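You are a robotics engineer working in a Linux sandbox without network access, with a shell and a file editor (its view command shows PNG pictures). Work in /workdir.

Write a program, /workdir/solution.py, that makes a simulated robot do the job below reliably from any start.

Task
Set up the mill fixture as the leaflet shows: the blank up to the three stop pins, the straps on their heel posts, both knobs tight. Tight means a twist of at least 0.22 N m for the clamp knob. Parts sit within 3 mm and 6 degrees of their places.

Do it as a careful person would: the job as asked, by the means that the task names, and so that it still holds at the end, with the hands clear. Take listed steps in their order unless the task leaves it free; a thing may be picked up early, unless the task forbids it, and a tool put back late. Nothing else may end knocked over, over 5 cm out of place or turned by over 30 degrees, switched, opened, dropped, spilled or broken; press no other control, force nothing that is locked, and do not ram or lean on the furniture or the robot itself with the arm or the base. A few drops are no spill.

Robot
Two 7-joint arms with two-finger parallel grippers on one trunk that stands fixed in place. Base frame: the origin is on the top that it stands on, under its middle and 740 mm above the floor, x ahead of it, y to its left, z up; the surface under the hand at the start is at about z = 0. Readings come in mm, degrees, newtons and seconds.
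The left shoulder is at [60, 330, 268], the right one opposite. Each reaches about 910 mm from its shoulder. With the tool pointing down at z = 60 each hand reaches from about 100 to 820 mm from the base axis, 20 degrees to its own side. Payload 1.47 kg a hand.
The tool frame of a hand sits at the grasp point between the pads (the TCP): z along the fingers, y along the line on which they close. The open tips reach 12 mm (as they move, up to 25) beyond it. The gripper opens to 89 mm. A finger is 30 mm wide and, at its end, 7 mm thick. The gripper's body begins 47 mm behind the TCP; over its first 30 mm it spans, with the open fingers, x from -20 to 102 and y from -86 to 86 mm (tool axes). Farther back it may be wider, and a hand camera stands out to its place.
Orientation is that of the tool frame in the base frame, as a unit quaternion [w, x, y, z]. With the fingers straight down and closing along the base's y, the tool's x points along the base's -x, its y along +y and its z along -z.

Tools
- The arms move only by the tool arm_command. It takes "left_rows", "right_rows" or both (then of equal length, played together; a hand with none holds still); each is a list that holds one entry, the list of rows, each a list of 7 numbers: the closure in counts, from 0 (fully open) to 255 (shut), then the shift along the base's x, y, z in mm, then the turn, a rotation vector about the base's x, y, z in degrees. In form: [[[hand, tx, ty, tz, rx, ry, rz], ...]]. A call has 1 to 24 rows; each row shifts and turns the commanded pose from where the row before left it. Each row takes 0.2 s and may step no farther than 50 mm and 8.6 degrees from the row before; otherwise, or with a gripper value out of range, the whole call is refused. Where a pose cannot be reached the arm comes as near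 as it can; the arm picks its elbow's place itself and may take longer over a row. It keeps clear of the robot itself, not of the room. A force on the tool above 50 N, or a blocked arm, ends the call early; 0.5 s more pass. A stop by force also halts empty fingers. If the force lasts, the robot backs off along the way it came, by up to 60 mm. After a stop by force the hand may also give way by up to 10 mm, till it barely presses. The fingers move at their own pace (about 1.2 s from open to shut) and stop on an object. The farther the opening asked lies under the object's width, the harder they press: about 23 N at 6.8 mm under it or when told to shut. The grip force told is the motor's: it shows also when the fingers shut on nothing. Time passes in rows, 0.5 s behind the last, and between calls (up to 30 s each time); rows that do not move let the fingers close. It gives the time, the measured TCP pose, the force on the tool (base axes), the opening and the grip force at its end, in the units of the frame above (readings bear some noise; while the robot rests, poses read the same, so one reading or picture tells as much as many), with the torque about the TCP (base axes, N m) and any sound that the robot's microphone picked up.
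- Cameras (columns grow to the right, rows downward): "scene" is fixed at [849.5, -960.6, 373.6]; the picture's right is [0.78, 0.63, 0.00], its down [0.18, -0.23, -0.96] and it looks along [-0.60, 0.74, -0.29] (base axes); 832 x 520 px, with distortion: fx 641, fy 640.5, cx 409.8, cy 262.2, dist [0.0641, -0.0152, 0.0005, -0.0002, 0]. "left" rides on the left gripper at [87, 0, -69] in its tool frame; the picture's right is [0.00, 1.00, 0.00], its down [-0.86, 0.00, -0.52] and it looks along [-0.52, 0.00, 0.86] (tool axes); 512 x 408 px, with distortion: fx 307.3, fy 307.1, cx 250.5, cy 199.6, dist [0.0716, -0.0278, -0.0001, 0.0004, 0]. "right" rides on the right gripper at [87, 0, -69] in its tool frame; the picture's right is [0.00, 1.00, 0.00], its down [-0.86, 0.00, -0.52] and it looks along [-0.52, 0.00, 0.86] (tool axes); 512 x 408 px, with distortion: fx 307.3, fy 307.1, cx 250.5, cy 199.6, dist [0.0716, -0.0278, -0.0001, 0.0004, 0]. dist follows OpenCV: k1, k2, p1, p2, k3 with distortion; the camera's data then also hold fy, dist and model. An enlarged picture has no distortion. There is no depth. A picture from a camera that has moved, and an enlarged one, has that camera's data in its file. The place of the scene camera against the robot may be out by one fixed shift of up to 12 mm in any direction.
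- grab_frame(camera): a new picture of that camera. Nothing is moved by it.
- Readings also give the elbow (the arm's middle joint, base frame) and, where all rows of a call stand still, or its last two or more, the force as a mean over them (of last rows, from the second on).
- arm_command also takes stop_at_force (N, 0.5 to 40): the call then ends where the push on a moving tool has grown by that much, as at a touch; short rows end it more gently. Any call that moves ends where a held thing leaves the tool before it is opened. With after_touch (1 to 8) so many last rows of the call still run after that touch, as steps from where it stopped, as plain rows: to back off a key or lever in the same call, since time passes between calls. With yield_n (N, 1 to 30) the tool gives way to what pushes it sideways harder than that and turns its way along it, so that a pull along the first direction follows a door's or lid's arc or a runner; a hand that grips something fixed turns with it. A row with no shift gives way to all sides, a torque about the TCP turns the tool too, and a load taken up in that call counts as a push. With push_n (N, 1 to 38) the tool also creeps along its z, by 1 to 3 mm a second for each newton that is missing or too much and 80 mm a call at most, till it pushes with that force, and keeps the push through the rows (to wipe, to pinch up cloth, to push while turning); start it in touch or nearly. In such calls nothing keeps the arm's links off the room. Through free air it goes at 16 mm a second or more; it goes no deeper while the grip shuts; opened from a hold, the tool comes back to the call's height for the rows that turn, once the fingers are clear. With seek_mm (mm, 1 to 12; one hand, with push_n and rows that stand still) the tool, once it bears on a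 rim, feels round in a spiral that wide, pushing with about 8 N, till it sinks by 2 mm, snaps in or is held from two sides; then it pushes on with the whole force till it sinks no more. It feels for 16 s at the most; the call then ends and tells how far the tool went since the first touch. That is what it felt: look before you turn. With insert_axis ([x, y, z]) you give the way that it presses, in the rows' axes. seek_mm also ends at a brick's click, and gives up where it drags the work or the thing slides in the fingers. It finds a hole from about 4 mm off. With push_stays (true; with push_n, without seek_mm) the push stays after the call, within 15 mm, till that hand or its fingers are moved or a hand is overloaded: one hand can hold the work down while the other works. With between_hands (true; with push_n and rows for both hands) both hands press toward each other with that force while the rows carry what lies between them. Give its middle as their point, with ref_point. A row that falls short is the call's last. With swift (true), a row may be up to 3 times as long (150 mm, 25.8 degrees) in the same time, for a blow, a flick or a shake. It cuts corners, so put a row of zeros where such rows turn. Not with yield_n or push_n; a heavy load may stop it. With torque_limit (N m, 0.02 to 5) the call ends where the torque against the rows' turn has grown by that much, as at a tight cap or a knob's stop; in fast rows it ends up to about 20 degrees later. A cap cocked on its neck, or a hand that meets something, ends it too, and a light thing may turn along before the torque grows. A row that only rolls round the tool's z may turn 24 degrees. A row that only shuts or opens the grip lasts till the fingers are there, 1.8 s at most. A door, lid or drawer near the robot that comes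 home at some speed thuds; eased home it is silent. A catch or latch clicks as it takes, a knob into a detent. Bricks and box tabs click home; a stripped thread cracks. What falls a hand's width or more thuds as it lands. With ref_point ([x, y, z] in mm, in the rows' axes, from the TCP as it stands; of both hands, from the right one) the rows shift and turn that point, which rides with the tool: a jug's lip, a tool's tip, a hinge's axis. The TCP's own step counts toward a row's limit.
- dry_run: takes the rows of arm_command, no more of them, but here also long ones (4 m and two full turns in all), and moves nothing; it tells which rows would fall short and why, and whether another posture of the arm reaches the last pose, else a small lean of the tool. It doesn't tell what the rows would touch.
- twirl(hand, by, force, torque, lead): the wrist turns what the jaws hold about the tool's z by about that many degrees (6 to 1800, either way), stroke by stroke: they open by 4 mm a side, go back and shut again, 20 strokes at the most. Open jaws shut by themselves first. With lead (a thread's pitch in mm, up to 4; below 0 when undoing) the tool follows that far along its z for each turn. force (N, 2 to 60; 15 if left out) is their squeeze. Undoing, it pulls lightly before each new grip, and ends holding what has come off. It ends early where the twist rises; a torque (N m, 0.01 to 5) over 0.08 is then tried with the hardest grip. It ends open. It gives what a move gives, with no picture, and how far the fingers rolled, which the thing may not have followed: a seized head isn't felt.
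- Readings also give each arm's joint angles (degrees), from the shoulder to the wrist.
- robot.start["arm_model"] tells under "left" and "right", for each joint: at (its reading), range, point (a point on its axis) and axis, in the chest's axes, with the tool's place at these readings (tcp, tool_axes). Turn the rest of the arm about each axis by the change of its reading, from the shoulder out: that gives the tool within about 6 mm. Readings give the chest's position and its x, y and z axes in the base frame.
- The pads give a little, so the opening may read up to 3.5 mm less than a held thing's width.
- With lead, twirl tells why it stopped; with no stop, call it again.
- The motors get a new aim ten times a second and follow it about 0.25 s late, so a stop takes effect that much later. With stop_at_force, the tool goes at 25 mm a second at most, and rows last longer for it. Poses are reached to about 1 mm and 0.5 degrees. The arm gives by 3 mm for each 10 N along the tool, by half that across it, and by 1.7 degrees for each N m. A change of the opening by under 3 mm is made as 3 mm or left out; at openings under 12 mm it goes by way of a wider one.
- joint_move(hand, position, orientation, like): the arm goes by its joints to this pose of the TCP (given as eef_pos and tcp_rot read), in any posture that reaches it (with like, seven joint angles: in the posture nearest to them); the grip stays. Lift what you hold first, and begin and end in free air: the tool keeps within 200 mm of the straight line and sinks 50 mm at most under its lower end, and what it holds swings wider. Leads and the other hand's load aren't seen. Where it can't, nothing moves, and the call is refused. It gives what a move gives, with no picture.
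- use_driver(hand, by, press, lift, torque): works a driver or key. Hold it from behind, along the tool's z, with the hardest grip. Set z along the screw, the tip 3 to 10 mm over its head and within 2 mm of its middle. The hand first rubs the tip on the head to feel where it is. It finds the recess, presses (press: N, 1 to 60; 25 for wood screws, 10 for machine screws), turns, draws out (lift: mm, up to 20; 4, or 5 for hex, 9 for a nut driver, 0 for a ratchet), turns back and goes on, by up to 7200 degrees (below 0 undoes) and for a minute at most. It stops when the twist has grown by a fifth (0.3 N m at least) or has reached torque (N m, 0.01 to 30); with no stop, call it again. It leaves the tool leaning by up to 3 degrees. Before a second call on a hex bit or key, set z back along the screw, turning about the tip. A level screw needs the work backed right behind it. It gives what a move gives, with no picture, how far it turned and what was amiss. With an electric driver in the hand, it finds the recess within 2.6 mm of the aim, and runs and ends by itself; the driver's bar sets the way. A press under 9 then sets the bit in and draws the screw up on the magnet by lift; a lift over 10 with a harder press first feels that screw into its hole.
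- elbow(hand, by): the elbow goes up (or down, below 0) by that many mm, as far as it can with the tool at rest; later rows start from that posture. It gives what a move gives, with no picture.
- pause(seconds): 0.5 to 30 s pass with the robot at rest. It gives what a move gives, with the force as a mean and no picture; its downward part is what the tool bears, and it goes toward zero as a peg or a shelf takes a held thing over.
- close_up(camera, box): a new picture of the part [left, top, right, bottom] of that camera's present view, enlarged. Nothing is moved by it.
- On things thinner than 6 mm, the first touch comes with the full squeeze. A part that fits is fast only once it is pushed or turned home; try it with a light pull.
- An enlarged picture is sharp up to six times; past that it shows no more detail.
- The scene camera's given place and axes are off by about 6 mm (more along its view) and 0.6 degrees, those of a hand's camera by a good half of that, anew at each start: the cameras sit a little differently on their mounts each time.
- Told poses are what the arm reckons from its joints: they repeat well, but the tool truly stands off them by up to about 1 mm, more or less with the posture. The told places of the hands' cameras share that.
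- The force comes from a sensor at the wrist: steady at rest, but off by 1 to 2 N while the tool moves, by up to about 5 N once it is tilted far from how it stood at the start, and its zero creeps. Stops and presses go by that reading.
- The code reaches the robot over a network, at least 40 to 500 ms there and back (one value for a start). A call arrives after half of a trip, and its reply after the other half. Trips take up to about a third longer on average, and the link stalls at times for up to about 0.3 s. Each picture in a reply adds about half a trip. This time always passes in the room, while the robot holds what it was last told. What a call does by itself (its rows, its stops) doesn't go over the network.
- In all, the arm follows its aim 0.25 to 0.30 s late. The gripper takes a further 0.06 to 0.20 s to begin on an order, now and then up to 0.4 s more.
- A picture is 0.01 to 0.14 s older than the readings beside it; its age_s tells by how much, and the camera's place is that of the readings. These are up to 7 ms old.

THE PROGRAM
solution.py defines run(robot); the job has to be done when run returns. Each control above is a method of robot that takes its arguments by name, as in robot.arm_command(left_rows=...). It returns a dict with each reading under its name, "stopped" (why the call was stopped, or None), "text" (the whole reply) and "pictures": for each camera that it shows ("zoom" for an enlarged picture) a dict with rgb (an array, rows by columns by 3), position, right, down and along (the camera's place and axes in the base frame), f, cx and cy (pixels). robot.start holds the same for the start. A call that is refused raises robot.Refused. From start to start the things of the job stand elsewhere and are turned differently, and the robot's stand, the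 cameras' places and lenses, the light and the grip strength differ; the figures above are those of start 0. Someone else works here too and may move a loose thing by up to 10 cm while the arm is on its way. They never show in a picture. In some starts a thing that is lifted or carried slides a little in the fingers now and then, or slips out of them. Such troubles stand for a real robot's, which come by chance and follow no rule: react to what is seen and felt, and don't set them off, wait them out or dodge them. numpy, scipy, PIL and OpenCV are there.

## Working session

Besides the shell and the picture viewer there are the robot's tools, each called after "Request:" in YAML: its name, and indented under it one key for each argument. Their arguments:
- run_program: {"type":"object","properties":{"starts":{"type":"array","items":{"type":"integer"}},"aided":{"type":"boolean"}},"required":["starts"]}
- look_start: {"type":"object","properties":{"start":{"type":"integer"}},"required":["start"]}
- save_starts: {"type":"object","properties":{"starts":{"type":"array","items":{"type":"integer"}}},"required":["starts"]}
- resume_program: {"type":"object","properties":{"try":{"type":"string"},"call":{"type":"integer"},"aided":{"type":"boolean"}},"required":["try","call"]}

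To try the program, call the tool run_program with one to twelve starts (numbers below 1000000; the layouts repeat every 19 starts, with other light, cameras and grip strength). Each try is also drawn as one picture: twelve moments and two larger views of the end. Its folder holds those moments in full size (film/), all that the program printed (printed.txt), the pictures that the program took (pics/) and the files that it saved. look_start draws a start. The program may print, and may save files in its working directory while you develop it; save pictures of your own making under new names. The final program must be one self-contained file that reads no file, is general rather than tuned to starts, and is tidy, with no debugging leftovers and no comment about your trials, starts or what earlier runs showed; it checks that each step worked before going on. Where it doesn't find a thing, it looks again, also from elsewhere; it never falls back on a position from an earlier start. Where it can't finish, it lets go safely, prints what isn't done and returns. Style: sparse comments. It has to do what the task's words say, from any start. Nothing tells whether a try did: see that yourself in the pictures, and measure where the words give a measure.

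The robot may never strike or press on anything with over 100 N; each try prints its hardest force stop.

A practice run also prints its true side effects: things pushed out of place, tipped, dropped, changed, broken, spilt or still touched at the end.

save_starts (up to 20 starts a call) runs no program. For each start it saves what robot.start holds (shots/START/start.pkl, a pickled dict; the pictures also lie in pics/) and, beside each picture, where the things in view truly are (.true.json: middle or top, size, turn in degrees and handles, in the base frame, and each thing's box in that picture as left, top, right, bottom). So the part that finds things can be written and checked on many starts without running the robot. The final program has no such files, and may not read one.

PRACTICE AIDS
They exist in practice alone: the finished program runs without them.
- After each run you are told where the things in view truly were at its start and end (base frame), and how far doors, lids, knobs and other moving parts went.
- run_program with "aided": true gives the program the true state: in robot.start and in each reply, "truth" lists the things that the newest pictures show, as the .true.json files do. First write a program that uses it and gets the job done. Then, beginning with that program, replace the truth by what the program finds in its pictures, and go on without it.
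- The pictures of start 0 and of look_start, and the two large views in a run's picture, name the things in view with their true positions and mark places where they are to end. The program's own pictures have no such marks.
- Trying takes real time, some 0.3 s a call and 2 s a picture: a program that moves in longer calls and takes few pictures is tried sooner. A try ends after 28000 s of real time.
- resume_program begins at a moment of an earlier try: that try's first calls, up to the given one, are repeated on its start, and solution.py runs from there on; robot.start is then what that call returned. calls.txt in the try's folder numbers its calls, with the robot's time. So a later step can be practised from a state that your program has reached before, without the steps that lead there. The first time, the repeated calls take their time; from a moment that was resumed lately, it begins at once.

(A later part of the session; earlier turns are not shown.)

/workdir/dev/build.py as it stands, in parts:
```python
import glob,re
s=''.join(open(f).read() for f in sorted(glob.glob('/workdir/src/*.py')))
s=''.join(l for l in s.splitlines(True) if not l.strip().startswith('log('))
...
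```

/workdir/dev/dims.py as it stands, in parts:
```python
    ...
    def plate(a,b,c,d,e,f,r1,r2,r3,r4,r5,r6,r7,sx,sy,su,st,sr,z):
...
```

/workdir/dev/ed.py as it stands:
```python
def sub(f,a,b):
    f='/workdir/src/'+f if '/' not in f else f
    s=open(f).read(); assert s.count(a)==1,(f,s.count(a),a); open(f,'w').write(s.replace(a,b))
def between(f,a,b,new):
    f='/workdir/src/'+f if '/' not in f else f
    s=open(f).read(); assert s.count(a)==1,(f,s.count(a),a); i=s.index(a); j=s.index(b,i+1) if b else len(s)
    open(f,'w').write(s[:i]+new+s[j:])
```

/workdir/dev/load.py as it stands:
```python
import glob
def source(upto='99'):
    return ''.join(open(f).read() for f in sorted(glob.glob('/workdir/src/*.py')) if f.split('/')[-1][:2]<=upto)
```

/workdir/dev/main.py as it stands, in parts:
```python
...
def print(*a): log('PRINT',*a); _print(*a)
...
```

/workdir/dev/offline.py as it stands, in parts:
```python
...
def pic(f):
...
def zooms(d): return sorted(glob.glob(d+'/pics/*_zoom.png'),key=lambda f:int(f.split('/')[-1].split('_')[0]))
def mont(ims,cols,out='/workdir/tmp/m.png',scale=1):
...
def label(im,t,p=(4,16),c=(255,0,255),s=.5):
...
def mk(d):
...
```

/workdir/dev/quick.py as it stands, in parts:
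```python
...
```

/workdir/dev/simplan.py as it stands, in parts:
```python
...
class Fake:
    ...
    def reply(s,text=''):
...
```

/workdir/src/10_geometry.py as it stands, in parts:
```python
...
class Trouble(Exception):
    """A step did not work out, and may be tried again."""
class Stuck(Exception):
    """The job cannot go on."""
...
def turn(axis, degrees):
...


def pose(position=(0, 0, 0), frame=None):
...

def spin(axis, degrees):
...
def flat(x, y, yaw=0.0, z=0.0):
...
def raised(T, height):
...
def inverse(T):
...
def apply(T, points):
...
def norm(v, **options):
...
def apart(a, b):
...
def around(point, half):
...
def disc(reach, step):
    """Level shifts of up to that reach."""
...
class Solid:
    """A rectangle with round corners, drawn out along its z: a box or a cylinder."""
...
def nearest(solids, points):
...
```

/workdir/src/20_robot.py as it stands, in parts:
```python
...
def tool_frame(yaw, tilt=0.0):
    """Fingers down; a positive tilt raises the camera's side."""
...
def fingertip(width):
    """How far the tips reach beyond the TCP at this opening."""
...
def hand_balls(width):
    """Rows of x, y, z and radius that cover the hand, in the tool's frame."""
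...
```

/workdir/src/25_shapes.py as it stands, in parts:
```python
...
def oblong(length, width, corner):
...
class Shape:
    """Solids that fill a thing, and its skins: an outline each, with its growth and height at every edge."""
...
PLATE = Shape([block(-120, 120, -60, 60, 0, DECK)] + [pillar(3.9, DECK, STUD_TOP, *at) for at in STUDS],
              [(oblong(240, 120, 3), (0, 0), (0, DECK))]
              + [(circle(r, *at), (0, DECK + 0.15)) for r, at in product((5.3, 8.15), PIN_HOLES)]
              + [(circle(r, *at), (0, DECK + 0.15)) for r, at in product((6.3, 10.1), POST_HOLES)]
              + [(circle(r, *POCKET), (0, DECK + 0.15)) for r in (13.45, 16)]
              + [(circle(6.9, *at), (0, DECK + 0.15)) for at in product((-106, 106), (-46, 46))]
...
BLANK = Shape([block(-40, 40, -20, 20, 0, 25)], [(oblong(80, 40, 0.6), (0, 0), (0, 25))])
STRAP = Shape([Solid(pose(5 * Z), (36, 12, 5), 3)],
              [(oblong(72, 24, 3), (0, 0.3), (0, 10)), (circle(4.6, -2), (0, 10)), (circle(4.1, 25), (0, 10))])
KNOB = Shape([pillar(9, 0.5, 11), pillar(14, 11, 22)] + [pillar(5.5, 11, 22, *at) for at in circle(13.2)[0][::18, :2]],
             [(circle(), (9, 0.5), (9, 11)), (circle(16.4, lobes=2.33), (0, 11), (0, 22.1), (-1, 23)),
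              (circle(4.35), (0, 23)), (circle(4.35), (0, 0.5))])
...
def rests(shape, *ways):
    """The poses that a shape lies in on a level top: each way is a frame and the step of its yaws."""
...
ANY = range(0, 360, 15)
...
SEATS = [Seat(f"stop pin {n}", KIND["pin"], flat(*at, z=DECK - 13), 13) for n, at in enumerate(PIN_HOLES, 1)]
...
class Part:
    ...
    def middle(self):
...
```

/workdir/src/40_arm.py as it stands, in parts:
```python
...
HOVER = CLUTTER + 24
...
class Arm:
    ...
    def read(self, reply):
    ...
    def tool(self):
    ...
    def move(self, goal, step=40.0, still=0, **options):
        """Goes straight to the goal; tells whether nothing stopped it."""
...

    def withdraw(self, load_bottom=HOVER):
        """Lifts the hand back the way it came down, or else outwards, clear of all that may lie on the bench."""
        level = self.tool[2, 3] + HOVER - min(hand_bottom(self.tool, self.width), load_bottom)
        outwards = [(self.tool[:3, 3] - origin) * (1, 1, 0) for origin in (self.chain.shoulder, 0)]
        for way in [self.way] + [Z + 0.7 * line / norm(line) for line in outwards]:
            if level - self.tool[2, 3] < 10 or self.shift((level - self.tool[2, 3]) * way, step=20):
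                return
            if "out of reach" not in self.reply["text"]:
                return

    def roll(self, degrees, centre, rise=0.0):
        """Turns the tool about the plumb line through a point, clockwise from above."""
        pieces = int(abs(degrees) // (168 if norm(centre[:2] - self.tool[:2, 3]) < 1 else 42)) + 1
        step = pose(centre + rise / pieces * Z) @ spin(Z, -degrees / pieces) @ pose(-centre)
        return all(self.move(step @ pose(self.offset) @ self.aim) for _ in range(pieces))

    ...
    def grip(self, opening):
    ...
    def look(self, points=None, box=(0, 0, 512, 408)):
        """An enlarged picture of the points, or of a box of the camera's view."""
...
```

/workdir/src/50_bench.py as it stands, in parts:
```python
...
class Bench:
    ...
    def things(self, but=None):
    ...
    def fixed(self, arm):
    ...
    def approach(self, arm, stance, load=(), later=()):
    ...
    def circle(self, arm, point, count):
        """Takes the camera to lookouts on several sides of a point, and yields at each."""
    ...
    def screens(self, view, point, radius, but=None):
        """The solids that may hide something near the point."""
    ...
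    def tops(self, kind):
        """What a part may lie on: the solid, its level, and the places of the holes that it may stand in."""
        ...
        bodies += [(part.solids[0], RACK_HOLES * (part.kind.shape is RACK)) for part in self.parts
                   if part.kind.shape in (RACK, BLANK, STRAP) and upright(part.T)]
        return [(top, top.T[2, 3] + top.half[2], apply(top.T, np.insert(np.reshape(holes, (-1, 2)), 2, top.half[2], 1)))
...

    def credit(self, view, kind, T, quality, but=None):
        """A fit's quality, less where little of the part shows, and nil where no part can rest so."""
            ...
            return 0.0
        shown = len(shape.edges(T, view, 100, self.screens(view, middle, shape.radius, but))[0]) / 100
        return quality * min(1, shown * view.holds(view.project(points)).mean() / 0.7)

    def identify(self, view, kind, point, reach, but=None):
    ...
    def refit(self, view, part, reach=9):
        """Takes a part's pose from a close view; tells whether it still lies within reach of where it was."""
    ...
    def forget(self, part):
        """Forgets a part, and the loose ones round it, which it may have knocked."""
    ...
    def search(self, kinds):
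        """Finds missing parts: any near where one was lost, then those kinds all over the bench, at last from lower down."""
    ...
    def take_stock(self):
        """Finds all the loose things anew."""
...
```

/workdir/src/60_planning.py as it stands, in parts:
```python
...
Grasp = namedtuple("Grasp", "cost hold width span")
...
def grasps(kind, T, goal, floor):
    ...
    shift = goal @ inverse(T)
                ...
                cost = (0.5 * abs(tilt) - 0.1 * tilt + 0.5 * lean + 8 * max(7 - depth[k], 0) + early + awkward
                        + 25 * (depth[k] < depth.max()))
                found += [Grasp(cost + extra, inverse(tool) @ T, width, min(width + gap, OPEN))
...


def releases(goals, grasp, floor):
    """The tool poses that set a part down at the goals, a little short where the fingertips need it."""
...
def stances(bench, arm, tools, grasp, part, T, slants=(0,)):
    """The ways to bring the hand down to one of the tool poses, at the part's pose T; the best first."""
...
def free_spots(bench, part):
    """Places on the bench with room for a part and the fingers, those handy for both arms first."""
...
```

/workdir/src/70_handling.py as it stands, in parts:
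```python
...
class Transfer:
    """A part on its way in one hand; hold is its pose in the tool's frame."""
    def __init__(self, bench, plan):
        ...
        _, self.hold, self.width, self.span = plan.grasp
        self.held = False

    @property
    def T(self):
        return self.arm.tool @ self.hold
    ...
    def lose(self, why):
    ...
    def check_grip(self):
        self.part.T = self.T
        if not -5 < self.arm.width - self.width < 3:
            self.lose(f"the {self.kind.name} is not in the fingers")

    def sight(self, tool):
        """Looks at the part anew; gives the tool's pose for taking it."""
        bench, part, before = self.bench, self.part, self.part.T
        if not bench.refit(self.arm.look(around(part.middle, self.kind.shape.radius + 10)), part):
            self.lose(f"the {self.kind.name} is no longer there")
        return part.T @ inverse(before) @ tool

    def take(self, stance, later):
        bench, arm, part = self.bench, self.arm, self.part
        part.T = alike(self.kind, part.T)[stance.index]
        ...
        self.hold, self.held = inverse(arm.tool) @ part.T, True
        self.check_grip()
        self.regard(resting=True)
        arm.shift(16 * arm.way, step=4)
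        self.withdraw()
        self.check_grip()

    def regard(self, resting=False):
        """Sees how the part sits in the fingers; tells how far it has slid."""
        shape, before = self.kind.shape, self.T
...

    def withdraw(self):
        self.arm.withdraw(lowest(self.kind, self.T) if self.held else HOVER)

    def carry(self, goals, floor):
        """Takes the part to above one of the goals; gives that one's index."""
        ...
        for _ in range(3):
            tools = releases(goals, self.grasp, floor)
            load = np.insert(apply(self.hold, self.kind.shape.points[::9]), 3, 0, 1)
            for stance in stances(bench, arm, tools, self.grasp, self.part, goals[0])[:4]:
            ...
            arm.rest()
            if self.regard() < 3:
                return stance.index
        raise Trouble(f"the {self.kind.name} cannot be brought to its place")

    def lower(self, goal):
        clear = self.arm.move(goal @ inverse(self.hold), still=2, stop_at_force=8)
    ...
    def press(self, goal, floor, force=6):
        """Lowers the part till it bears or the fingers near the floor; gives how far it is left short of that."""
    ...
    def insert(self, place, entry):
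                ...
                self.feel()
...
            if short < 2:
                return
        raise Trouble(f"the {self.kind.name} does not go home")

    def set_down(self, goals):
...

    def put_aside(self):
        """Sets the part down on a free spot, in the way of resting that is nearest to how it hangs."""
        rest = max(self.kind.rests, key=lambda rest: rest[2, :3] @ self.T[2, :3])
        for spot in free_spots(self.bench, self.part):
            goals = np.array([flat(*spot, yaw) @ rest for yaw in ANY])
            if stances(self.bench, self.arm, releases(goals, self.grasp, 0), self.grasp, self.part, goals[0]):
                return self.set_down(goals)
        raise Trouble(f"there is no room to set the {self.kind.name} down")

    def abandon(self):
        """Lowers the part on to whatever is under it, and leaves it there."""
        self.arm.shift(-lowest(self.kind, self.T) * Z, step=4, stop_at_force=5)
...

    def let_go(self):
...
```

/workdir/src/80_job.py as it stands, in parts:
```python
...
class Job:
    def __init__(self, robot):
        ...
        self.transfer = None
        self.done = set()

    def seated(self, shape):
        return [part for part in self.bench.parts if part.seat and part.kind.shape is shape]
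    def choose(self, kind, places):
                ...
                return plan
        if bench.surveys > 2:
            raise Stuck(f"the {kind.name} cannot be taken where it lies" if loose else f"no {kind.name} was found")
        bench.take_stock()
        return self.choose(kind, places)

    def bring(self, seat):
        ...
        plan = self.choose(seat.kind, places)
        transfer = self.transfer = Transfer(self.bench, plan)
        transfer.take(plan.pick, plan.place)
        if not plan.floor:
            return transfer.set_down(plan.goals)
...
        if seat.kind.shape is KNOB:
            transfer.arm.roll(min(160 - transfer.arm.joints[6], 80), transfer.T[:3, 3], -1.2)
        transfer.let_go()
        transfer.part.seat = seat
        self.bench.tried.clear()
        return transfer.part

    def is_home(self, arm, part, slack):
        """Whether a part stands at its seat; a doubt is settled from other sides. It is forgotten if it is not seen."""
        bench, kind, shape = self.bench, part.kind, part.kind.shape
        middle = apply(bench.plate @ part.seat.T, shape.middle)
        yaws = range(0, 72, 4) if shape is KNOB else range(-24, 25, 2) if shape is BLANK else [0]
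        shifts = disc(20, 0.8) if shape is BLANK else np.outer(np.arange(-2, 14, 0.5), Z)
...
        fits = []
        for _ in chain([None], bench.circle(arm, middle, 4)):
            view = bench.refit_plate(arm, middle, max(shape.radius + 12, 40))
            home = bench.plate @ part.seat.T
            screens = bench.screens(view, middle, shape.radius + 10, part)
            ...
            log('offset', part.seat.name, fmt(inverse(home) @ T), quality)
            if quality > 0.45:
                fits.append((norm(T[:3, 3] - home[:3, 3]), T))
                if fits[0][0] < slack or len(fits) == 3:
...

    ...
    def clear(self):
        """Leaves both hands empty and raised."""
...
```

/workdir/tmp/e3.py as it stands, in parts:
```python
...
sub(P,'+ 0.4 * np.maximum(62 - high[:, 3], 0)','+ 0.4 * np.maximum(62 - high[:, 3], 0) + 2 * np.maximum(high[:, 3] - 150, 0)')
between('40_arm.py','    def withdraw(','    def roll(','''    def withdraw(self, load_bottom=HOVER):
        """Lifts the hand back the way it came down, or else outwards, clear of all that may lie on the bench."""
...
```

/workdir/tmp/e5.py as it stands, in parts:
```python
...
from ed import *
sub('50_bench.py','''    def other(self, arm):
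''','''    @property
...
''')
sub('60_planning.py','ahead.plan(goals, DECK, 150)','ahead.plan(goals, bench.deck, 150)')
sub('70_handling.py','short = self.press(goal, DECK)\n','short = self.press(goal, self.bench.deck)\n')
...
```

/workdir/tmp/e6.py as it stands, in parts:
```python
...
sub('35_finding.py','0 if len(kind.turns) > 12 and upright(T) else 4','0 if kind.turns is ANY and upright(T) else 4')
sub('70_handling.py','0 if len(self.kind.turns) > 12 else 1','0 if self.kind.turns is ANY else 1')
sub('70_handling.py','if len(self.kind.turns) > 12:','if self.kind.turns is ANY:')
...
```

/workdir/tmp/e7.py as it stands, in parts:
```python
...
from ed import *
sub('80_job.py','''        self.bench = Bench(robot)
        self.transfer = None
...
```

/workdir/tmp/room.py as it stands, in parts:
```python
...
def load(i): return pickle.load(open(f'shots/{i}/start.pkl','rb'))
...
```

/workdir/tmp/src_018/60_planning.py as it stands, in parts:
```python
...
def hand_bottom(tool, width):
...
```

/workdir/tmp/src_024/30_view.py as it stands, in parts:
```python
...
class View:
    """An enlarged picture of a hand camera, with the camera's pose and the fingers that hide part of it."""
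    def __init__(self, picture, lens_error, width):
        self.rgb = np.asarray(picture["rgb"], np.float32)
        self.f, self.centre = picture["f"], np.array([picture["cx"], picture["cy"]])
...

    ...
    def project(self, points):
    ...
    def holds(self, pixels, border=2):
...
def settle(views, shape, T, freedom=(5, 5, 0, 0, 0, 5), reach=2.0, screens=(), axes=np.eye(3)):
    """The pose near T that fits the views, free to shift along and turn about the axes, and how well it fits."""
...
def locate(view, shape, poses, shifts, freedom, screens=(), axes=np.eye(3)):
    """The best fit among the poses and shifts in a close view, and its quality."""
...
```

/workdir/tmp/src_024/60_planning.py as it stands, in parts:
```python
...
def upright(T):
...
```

```bash
cd /workdir; cat runs/029_start106/pics/338_zoom.json | head -c 900; echo; cat > tmp/d3.py <<'E'
exec(open('/workdir/dev/offline.py').read()); log=lambda *a:None
import re
def resting(kindname):
    out=[]
    for d in sorted(glob.glob('/workdir/runs/029_*')):
        P,L,le,parts=pickle.load(open(d+'/bench.pkl','rb')); z=zooms(d); last=None
        for l in open(d+'/log.txt'):
            m=re.search(r'refit (\w+)<(\S+) (\S+) (\S+) y(\S+) z\((.*?)\)',l)
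            if m: last=m
            m=re.search(r'z(\d+) t.* take .*-> None',l)
            if m and last[1]==kindname and last[6].endswith('1.00') and abs(float(last[4]))<.5:
                out.append((d,z[int(m[1])-1],le,flat(float(last[2]),float(last[3]),float(last[5]))))
    return out
if __name__=='__main__':
    R=resting('strap'); print(len(R)); print(R[0][1]); 
    ims=[cv2.resize(pic(r[1])['rgb'][20:390,150:360],None,fx=1.8,fy=1.8,interpolation=cv2.INTER_CUBIC) for r in R[:12:3]]
    mont([np.clip(i*1.5,0,255) for i in ims],4)
E
python3 tmp/d3.py
```

```text
{"position": [568.4, 415.6, 111.5], "right": [0.2604, -0.9655, -0.0083], "down": [-0.8252, -0.227, 0.5173], "along": [-0.5013, -0.1278, -0.8558], "f": 812.7, "cx": 271.6, "cy": -40.7, "age_s": 0.088}
37
/workdir/runs/029_start105/pics/378_zoom.png
```

View /workdir/tmp/m.png

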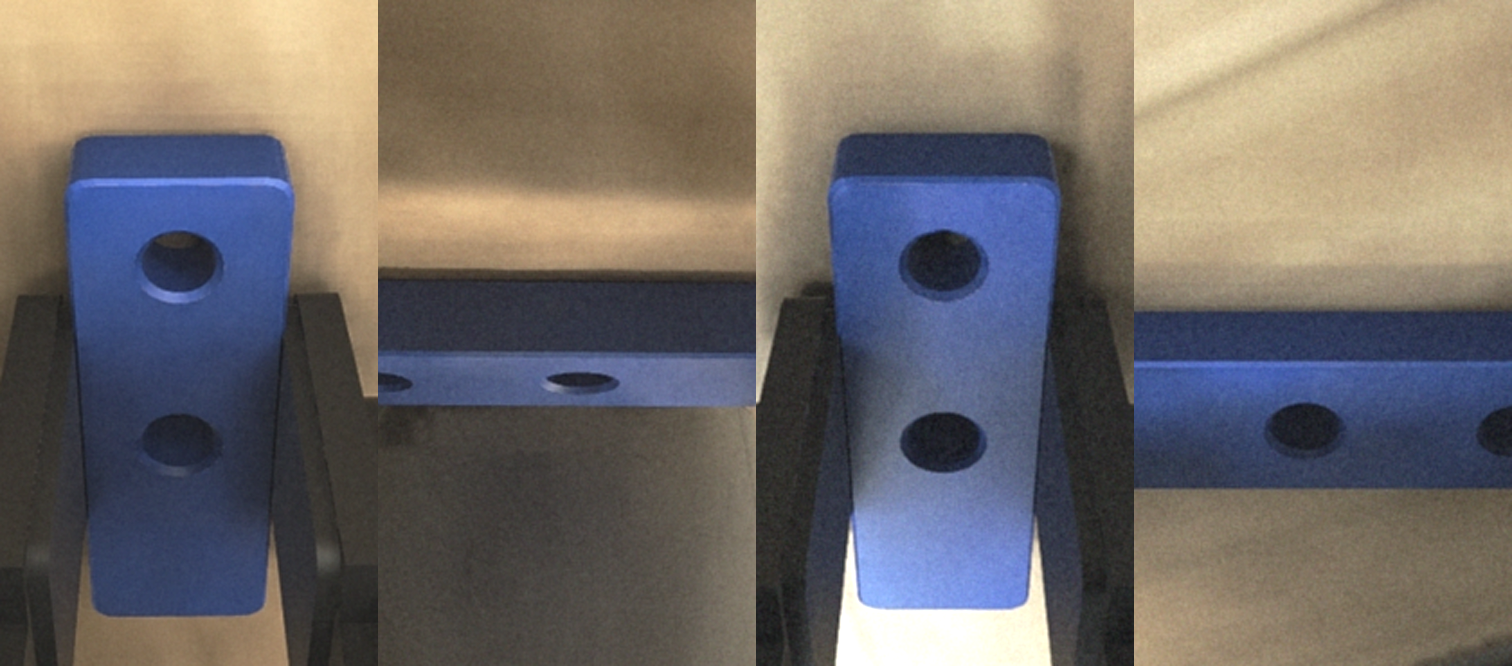

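```bash
cd /workdir; cat > tmp/d4.py <<'E'
src=open('/workdir/tmp/d3.py').read().split("if __name__")[0]; exec(src)
R=resting('strap'); V=[]
for d,f,le,T in R:
    vs=[View(pic(f),e,23.9) for e in le]; tl=vs[0].tool
    if abs(tl[:3,1]@T[:3,0])>.5: continue
    fits=[settle([v],STRAP,T,(2,2,.01,0,0,2),2) for v in vs]; k=int(np.argmin([abs((inverse(tl)@F)[1,3]) for F,q in fits]))
    V.append((vs[k],fits[k][0]))
print(len(V))
def model(c,low,r1,r2,both,top=True):
    hole=lambda r,x:(circle(r,x),(0,10-c))+(((c,10),) if both else ())
    return Shape([Solid(pose(5*Z),(36,12,5),3)] if 0 else [Solid(pose((10-c)/2*Z),(36,12,(10-c)/2),3)],[(oblong(72,24,3),(0,low),(0,10-c))+(((-c,10),) if top else ()),hole(r1,-2),hole(r2,25)])
for name,S in [('old',STRAP)]+[(a,model(*a)) for a in [(.65,.3,4.6,4.1,0,0),(.65,.6,4.6,4.1,0,0),(.65,.6,4.6,4.1,0,1),(.65,.6,4.6,4.1,1,1),(.8,.7,4.6,4.1,0,0),(.5,.5,4.6,4.1,0,0),(.65,.6,4.5,4.0,0,0),(.65,.6,4.7,4.2,0,0)]]:
    o=[]
    for v,T in V:
        F,q=settle([v],S,T,(3,1,3,1,3,1),1.2,(),v.tool[:3,:3]); F,q=settle([v],S,F,(3,1,3,1,3,1),1.,(),v.tool[:3,:3])
        F0,q0=settle([v],S,T,(2,1,.2,1,4,1),2,(),v.tool[:3,:3])
        o.append((F[2,3],np.degrees(F[:3,2]@v.tool[:3,0]-Z@v.tool[:3,0]),q,q0,F0[2,3]))
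    o=np.array(o); print(name,'z %.2f+-%.2f pitch %.2f+-%.2f q %.2f q0 %.2f z0 %.2f'%(o[:,0].mean(),o[:,0].std(),o[:,1].mean(),o[:,1].std(),o[:,2].mean(),o[:,3].mean(),o[:,4].mean()))
E
python3 tmp/d4.py
```

```text
32
old z -1.59+-2.32 pitch 1.04+-0.36 q 0.81 q0 0.77 z0 -0.56
(0.65, 0.3, 4.6, 4.1, 0, 0) z -0.11+-2.34 pitch 0.48+-0.28 q 0.82 q0 0.80 z0 0.05
(0.65, 0.6, 4.6, 4.1, 0, 0) z 0.14+-2.34 pitch 0.33+-0.29 q 0.82 q0 0.79 z0 0.16
(0.65, 0.6, 4.6, 4.1, 0, 1) z 0.43+-2.35 pitch 0.06+-0.25 q 0.72 q0 0.68 z0 0.35
(0.65, 0.6, 4.6, 4.1, 1, 1) z 0.51+-2.34 pitch -0.01+-0.17 q 0.73 q0 0.70 z0 0.40
(0.8, 0.7, 4.6, 4.1, 0, 0) z 0.49+-2.37 pitch 0.21+-0.30 q 0.81 q0 0.78 z0 0.31
(0.5, 0.5, 4.6, 4.1, 0, 0) z -0.22+-2.34 pitch 0.46+-0.28 q 0.82 q0 0.80 z0 -0.00
(0.65, 0.6, 4.5, 4.0, 0, 0) z 0.17+-2.33 pitch 0.30+-0.29 q 0.82 q0 0.79 z0 0.19
(0.65, 0.6, 4.7, 4.2, 0, 0) z 0.17+-2.35 pitch 0.34+-0.33 q 0.80 q0 0.77 z0 0.16
```

```bash
cd /workdir; cat > tmp/d5.py <<'E'
exec(open('/workdir/dev/offline.py').read())
z=zooms('runs/029_start120'); idx=[109,110,151,153,155,160,162,168]
mont([label(np.clip(pic(z[i-1])['rgb']*1.6,0,255).astype(np.uint8).copy(),i) for i in idx],4,scale=.8)
E
python3 tmp/d5.py
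```

```text
(no output)
```

View /workdir/tmp/m.png

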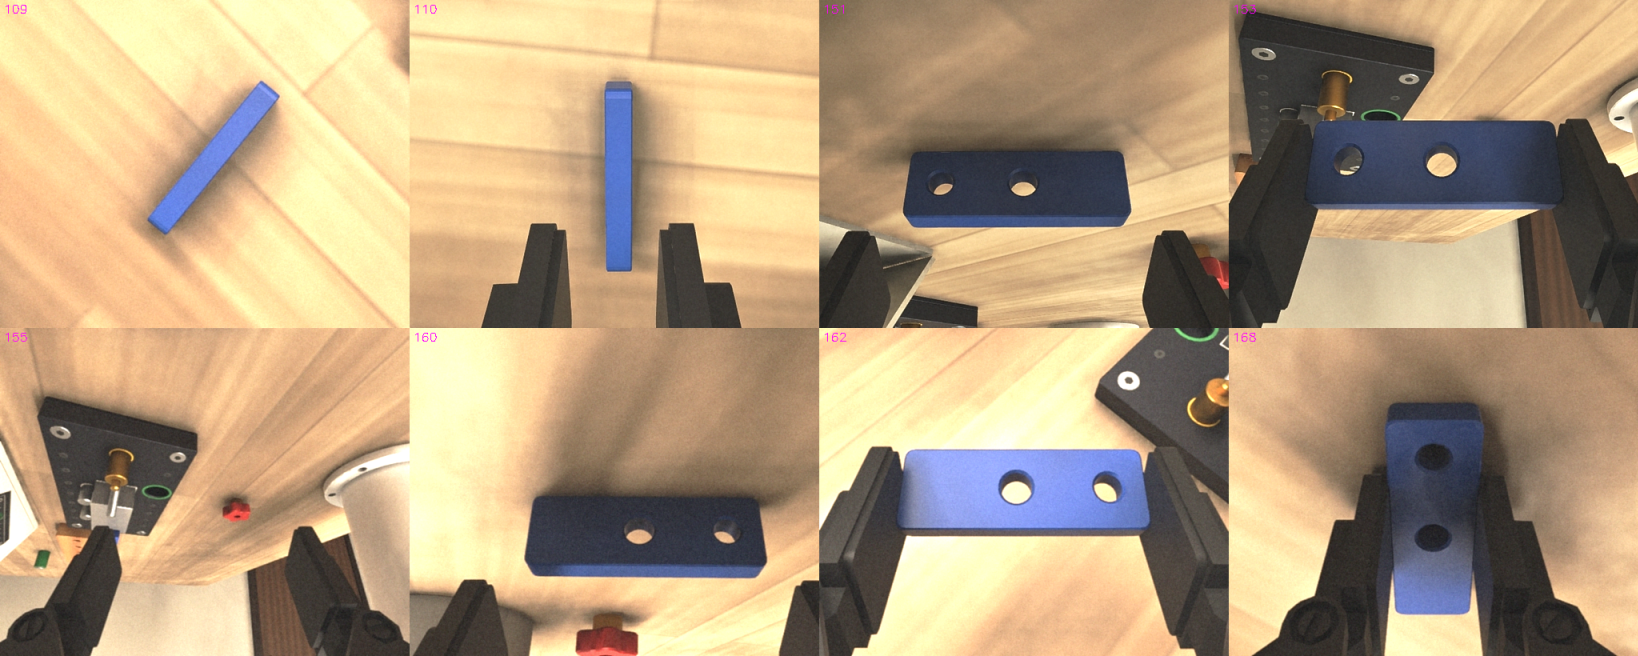

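```bash
cd /workdir; cat > tmp/e8.py <<'E'
import sys; sys.path.insert(0,'/workdir/dev')
from ed import *
between('25_shapes.py','STRAP = Shape(','KNOB = Shape','''STRAP = Shape([Solid(pose(5 * Z), (36, 12, 4.4), 3)],
              [(oblong(72, 24, 3), (0, 0.6), (0, 9.4))]
              + [(circle(r, x), (0, z)) for (r, x), z in product(((4.6, -2), (4.1, 25)), (0.6, 9.4))])
''')
E
python3 tmp/e8.py; cat > tmp/d6.py <<'E'
exec(open('/workdir/dev/offline.py').read()); log=lambda *a:None
import re,collections
res=collections.defaultdict(list); S={s.name:s for s in SEATS}
for d in sorted(glob.glob('/workdir/runs/029_*'))[int(sys.argv[1])::2]:
    if '106' in d or '107' in d: continue
    k,b=mk(d); z=zooms(d); filled=[]; pend=[]; P=b.plate; le=pickle.load(open(d+'/bench.pkl','rb'))[2]
    for l in open(d+'/log.txt'):
        m=re.search(r'fill (.*) -> True',l)
        if m and m[1] not in filled: filled.append(m[1])
        m=re.search(r'z(\d+) t.* offset (.*) <',l)
        if m:
            fits=[]
            for e in le:
                v=View(pic(z[int(m[1])-1]),e,60); v.fingers=[]; T,q=settle([v],PLATE,P,(2,2,.7,0,0,.7),3); fits.append((norm(T[:3,3]-P[:3,3])-10*q,v,T,q))
            _,v,b.plate,q=min(fits,key=lambda f:f[0])
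            if q<.5: continue
            b.parts=[Part(S[n].kind,b.plate@S[n].T) for n in set(filled+[m[2]])]
            for seat in SEATS:
                kind,shape=seat.kind,seat.kind.shape; home=b.plate@seat.T; middle=apply(home,shape.middle)
                if seat.name in filled or not v.holds(v.project(apply(home,shape.points))).mean()>.7: continue
                own=seat.name==m[2]; me=[p for p in b.parts if apart(p.T,home)<.1 and p.kind is kind]
                yaws = range(0, 72, 4) if shape is KNOB else range(-24, 25, 2) if shape in (BLANK,STRAP) else [0]
                shifts = disc(20, 0.8) if shape is BLANK else np.outer(np.arange(-2, 14, 0.5), Z)
                free = (2, 2, 0, 0, 0, 2) if shape is BLANK else (0.4, 0.4, 2, 1, 1, 2 * (kind.turns is not ANY))
                T,q=locate(v,shape,[home@spin(Z,y) for y in yaws],shifts,free,b.screens(v,middle,shape.radius+10,me[0] if me else None))
                res[kind.name,own].append(round(q,2))
for k in sorted(res): print(k,len(res[k]),sorted(res[k])[:6] if k[1] else sorted(res[k])[-6:])
E
python3 tmp/d6.py 0 > tmp/o0.txt & python3 tmp/d6.py 1 > tmp/o1.txt; wait; cat tmp/o0.txt tmp/o1.txt | sed 's/np.float64//g; s/np.float32//g'
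```

```text
('blank', True) 3 [(0.77), (0.88), (0.9)]
('knob', False) 27 [(0.23), (0.23), (0.26), (0.27), (0.27), (0.27)]
('pin', False) 7 [(0.13), (0.15), (0.16), (0.16), (0.19), (0.2)]
('pin', True) 9 [(0.72), (0.75), (0.76), (0.79), (0.8), (0.81)]
('post', True) 10 [(0.72), (0.72), (0.73), (0.75), (0.76), (0.76)]
('puck', False) 17 [(0.17), (0.17), (0.19), (0.23), (0.3), (0.4)]
('puck', True) 3 [(0.65), (0.7), (0.75)]
('strap', False) 4 [(0.14), (0.2), (0.21), (0.31)]
('strap', True) 10 [(0.8), (0.8), (0.82), (0.84), (0.84), (0.85)]
('blank', False) 1 [(0.5)]
('knob', False) 13 [(0.2), (0.21), (0.22), (0.25), (0.27), (0.31)]
('pin', False) 8 [(0.14), (0.16), (0.17), (0.17), (0.19), (0.2)]
('pin', True) 12 [(0.69), (0.72), (0.75), (0.76), (0.76), (0.77)]
('post', True) 7 [(0.67), (0.72), (0.75), (0.75), (0.77), (0.77)]
('puck', False) 10 [(0.18), (0.22), (0.23), (0.28), (0.29), (0.38)]
('puck', True) 2 [(0.74), (0.76)]
('strap', False) 2 [(0.17), (0.91)]
('strap', True) 7 [(0.8), (0.82), (0.84), (0.85), (0.85), (0.86)]
```

```bash
cd /workdir; cp -r src tmp/src_029; cat > tmp/e9.py <<'E'
import sys; sys.path.insert(0,'/workdir/dev')
from ed import *
between('40_arm.py','    def withdraw(self','    def roll(','''    def withdraw(self, load_bottom=HOVER):
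        """Lifts the hand back the way it came down, or else outwards, clear of all that may lie on the bench.

        It begins slowly, and opens the fingers if they are caught."""
        level = self.tool[2, 3] + HOVER - min(hand_bottom(self.tool, self.width), load_bottom)
        if level - self.tool[2, 3] > 30 and not self.shift(18 * self.way, step=4.5) and "force" in (self.reply["stopped"] or ""):
            self.grip(self.width + 12)
        outwards = [(self.tool[:3, 3] - origin) * (1, 1, 0) for origin in (self.chain.shoulder, 0)]
        for way in [self.way] + [Z + 0.7 * line / norm(line) for line in outwards]:
            if level - self.tool[2, 3] < 10 or self.shift((level - self.tool[2, 3]) * way, step=20):
                return
            if "out of reach" not in self.reply["text"]:
                return

''')
sub('50_bench.py','''                   if part.kind.shape in (RACK, BLANK, STRAP) and upright(part.T)]''','''                   if part.kind.shape in (RACK, BLANK, STRAP) and part.kind is not kind and upright(part.T)]''')
sub('50_bench.py','''    def credit(self''','''    def shown(self, view, shape, T, but=None):
        """The share of a shape's edges that the view would show."""
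        edges, _ = shape.edges(T, view, 100, self.screens(view, apply(T, shape.middle), shape.radius, but))
        return len(edges) / 100 * view.holds(view.project(apply(T, shape.points))).mean()

    def credit(self''')
sub('50_bench.py','''        shown = len(shape.edges(T, view, 100, self.screens(view, middle, shape.radius, but))[0]) / 100
        return quality * min(1, shown * view.holds(view.project(points)).mean() / 0.7)
''','''        return quality * min(1, self.shown(view, shape, T, but) / 0.7)
''')
sub('60_planning.py','''                        + 25 * (depth[k] < depth.max()))''','''                        + 25 * (depth[k] < depth.max()) + 6 * along ** 2 / 24 * (floor > 0))''')
sub('60_planning.py','6 * along ** 2 / 24 * (floor > 0)','150 * (floor > 0 and abs(along) > 10)')
with open('/workdir/src/60_planning.py') as f: s=f.read()
s=s.rstrip()+'''


def plan_drag(bench, part):
    """An arm, its stance with the shut fingertips on top of a part, and a shift that draws it into the open; or None."""
    points = apply(part.T, part.kind.shape.points)
    top = points[points[:, 2] > points[:, 2].max() - 1].mean(0)
    body = points[points[:, 2] > part.middle[2] - 1][::5]
    solids = bench.fixed(bench.arms[0]) + bench.arms[0].chain.column + bench.things(part)
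    shifts, shares = 45 * turn(Z, ANY) @ X, (0.15, 0.4, 0.7, 1)
    room = sum(nearest(solids, body + share * shifts[:, None]).min(1) for share in shares)
    touches = [(0, x, y) for x, y in product((0, -11, 11), (0, -4, 4))] + [(30, -15, 0), (-30, 15, 0), (50, -15, 0)]
    tools = np.array([pose(top, tool_frame(yaw, tilt)) @ pose((-x, -y, -fingertip(0))) for tilt, x, y in touches for yaw in ANY])
    balls = hand_balls(0)
    hands = np.array([apply(tool, balls[:, :3]) for tool in tools])
    for shift in shifts[np.argsort(-room)[:6]]:
        free = np.min([(nearest(solids, hands + share * shift) - balls[:, 3]).min(1) for share in shares], 0) > 2
        options = [(arm, stance) for arm in bench.arms if free.any()
                   for stance in stances(bench, arm, tools[free], Grasp(0, None, 0, 0), part, part.T, (0, 30, -30))]
        if options:
            return *min(options, key=lambda option: option[1].cost + apart(option[1].tool, pose(top))), shift
    return None


'''
open('/workdir/src/60_planning.py','w').write(s)

f='70_handling.py'
sub(f,'''        self.held = False

    @property
    def T''','''        self.held, self.first_hold = False, self.hold

    @property
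    def T''')
sub(f,'''        if not -5 < self.arm.width - self.width < 3:
            self.lose(f"the {self.kind.name} is not in the fingers")
''','''        if self.arm.opening or not -5 < self.arm.width - self.width < 3:
            self.let_go()
            self.lose(f"the {self.kind.name} is not in the fingers")

    def slide(self, since):
        points = self.kind.shape.points
        return norm(apply(self.hold, points) - apply(since, points)).max()

    def check_hold(self):
        if self.slide(self.first_hold) > (6 if self.kind.turns is ANY else 2.5):
            raise Trouble(f"the {self.kind.name} has slid in the fingers")
''')
between(f,'    def sight(self','    def take(','''    def sight(self, tool):
        """Looks at the part anew, if it shows from here; gives the tool's pose for taking it."""
        bench, part, before = self.bench, self.part, self.part.T
        view = self.arm.look(around(part.middle, self.kind.shape.radius + 10))
        if bench.shown(view, self.kind.shape, part.T, part) > 0.35 and not bench.refit(view, part):
            self.lose(f"the {self.kind.name} is no longer there")
        return part.T @ inverse(before) @ tool

''')
sub(f,'''        arm.shift(16 * arm.way, step=4)
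''','''        self.first_hold = self.hold
''')
sub(f,'''in the fingers; tells how far it has slid."""''','''in the fingers."""''')
sub(f,'''        self.check_grip()
        return norm(apply(T, shape.points) - apply(before, shape.points)).max()
''','''        self.check_grip()
''')
sub(f,'''            tools = releases(goals, self.grasp, floor)
            load = np.insert(apply(self.hold''','''            hold, tools = self.hold, raised(releases(goals, self.grasp, floor), 2)
            load = np.insert(apply(hold''')
sub(f,'''            if self.regard() < 3:
''','''            self.regard()
            if floor:
                self.check_hold()
            if self.slide(hold) < 3:
''')
sub(f,'''        self.regard()
        bench.refit_plate''','''        self.regard()
        self.check_hold()
        bench.refit_plate''')
sub(f,'''                short = self.press(goal, self.bench.deck, 12)
''','''                short = self.press(goal, self.bench.deck, 12)
                self.regard()
                self.check_hold()
''')
between(f,'    def put_aside(','    def abandon(','''    def put_aside(self):
        """Sets the part down on a free spot, in the nearest way of resting, or else just as it hangs."""
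        rest = max(self.kind.rests, key=lambda rest: rest[2, :3] @ self.T[2, :3])
        hanging, = rests(self.kind.shape, (self.T[:3, :3], [0]))
        for way, spot in product((rest, hanging), islice(free_spots(self.bench, self.part), 8)):
            goals = np.array([flat(*spot, yaw) @ way for yaw in ANY])
            if stances(self.bench, self.arm, releases(goals, self.grasp, 0), self.grasp, self.part, goals[0]):
                return self.set_down(goals)
        raise Trouble(f"there is no room to set the {self.kind.name} down")

''')
with open('/workdir/src/'+f) as g: s=g.read()
s=s.rstrip()+'''


def drag(bench, part):
    """Draws a part that the fingers cannot get round into the open; tells whether there was a way to try."""
    plan = plan_drag(bench, part)
    if plan:
        arm, stance, shift = plan
        arm.grip(0)
        if bench.approach(arm, stance) and not arm.move(pose(-5 * arm.way) @ stance.tool, step=4, stop_at_force=4):
            arm.shift(-2 * Z, still=2)
            arm.shift(shift, step=4, stop_at_force=15)
        arm.way = Z
        arm.withdraw()
        bench.forget(part)
    return bool(plan)


'''
open('/workdir/src/'+f,'w').write(s)

f='80_job.py'
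sub(f,'''        self.done = set()
''','''        self.done = set()
        self.drags = 0
''')
sub(f,'''        if bench.surveys > 2:
            raise Stuck(f"the {kind.name} cannot be taken where it lies" if loose else f"no {kind.name} was found")
        bench.take_stock()
        return''','''        if self.drags < 5 and any(drag(bench, reach.part) for reach in loose):
            self.drags += 1
        elif bench.surveys < 3:
            bench.take_stock()
        else:
            raise Stuck(f"the {kind.name} cannot be taken where it lies" if loose else f"no {kind.name} was found")
        return''')
between(f,'        transfer = self.transfer = Transfer','    def is_home','''        transfer = self.transfer = Transfer(self.bench, plan)
        arm, part = plan.arm, plan.part
        transfer.take(plan.pick, plan.place)
        if not plan.floor:
            return transfer.set_down(plan.goals)
        try:
            transfer.insert(places[transfer.carry(plan.goals, plan.floor)], seat.entry)
        except Trouble as trouble:
            if transfer.held or seat is BLANK_SEAT or apart(part.T, plan.goals[0]) > 40:
                raise
            print(f"{seat.name}: {trouble}, and may have fallen into its place")
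            self.bench.parts.append(part)
            part.seat = seat
            self.is_home(arm, part, 15)
        else:
            if seat.kind.shape is KNOB:
                arm.roll(min(160 - arm.joints[6], 80), transfer.T[:3, 3], -1.2)
            transfer.let_go()
            part.seat = seat
        self.bench.tried.clear()
        return part

''')
sub(f,'range(-24, 25, 2) if shape is BLANK else [0]','[0] if kind.turns is ANY else range(-24, 25, 2)')
sub(f,'            if quality > 0.45:\n                fits','            if quality > 0.55:\n                fits')
E
python3 tmp/e9.py; python3 dev/build.py; grep -n "regard" dev/*.py | cut -c1-160
```

```text
1829 lines; longest 136
dev/simplan.py:38:Transfer.sight=sight; Transfer.regard=lambda s,resting=False:(s.check_grip(),0)[1]
```

```bash
cd /workdir; ls; wc -l src/* dev/*; cat dev/build.py; cat dev/main.py
```

```text
dev
pics
runs
shots
solution.py
src
start0
tmp
    174 src/10_geometry.py
    217 src/20_robot.py
    153 src/25_shapes.py
    133 src/30_view.py
     75 src/35_finding.py
    154 src/40_arm.py
    299 src/50_bench.py
    209 src/60_planning.py
    205 src/70_handling.py
    218 src/80_job.py
      0 dev/__pycache__
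      2 dev/brief.sh
      5 dev/build.py
     45 dev/dims.py
     50 dev/droptest.py
      7 dev/ed.py
     41 dev/ex.py
     48 dev/hooks.py
     22 dev/idtest.py
     47 dev/kin.py
      2 dev/lg.sh
      3 dev/load.py
     37 dev/main.py
     33 dev/offline.py
     13 dev/ovarm.py
     20 dev/plantest.py
     17 dev/probe1.py
     24 dev/probe2.py
     21 dev/quick.py
      3 dev/show.py
     74 dev/simplan.py
   2351 total
import glob,re
s=''.join(open(f).read() for f in sorted(glob.glob('/workdir/src/*.py')))
s=''.join(l for l in s.splitlines(True) if not l.strip().startswith('log('))
open('/workdir/solution.py','w').write(s.rstrip()+'\n')
compile(s,'solution','exec'); print(len(s.splitlines()),'lines; longest',max(map(len,s.splitlines())))
import sys,pickle; sys.path.insert(0,'/workdir/dev')
import load; exec(load.source('80')); exec(open('/workdir/dev/hooks.py').read()); exec(open('/workdir/dev/quick.py').read())
trace(Transfer,'take','press','feel','set_down','put_aside'); trace(Job,'fill'); trace(Bench,'search','identify')
_settle=settle
def _refit(f):
    def g(self,view,part,*a):
        b=part.T; r=f(self,view,part,*a); log('refit',fmt(part),'moved %.1f'%norm(b[:3,3]-part.T[:3,3]),r); return r
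    return g
Bench.refit=_refit(Bench.refit)
_print=print
def print(*a): log('PRINT',*a); _print(*a)
_run=run
QUICK=globals().get('QUICK',False)
def _work(self):
    b=self.bench; k=int(os.getcwd().split('start')[-1])
    if QUICK and glob.glob(f'/workdir/runs/*_start{k}/bench.pkl'): quick(b)
    else:
        b.get_bearings()
        for arm in b.arms[::-1]: b.calibrate(arm)
        b.take_stock()
        pickle.dump((b.plate,b.leaflet,[a.lens_error for a in b.arms],[(p.kind.name,p.T) for p in b.parts]),open('bench.pkl','wb'))
    b.surveys=1
    for p in b.parts: log(fmt(p))
    self.assemble()
Job.work=_work
DROPS=globals().get('DROPS',{})
_carry=Transfer.carry; _dropped=[]
def carry(self,goals,floor):
    k=int(os.getcwd().split('start')[-1].split('_')[0]); todo=DROPS.get(k,[]); rng=np.random.default_rng(k+len(_dropped)+globals().get('SEED',0))
    if floor and todo.count(self.kind.name)>_dropped.count(self.kind.name):
        _dropped.append(self.kind.name); arm=self.arm
        st=stances(self.bench,arm,releases(goals,self.grasp,floor),self.grasp,self.part,goals[0])[0]
        q=arm.joints+rng.uniform(0,.6)*(st.posture-arm.joints)+np.array([0,-3,0,0,0,rng.uniform(-5,25),0])
        self.bench.travel(arm,q); log('DROP',fmt(self.T)); arm.grip(self.width+10); arm.grip(0); arm.rest(1.5); self.check_grip()
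    return _carry(self,goals,floor)
Transfer.carry=carry
def run(robot): _run(Spy(robot))wc: dev/__pycache__: Is a directory
```

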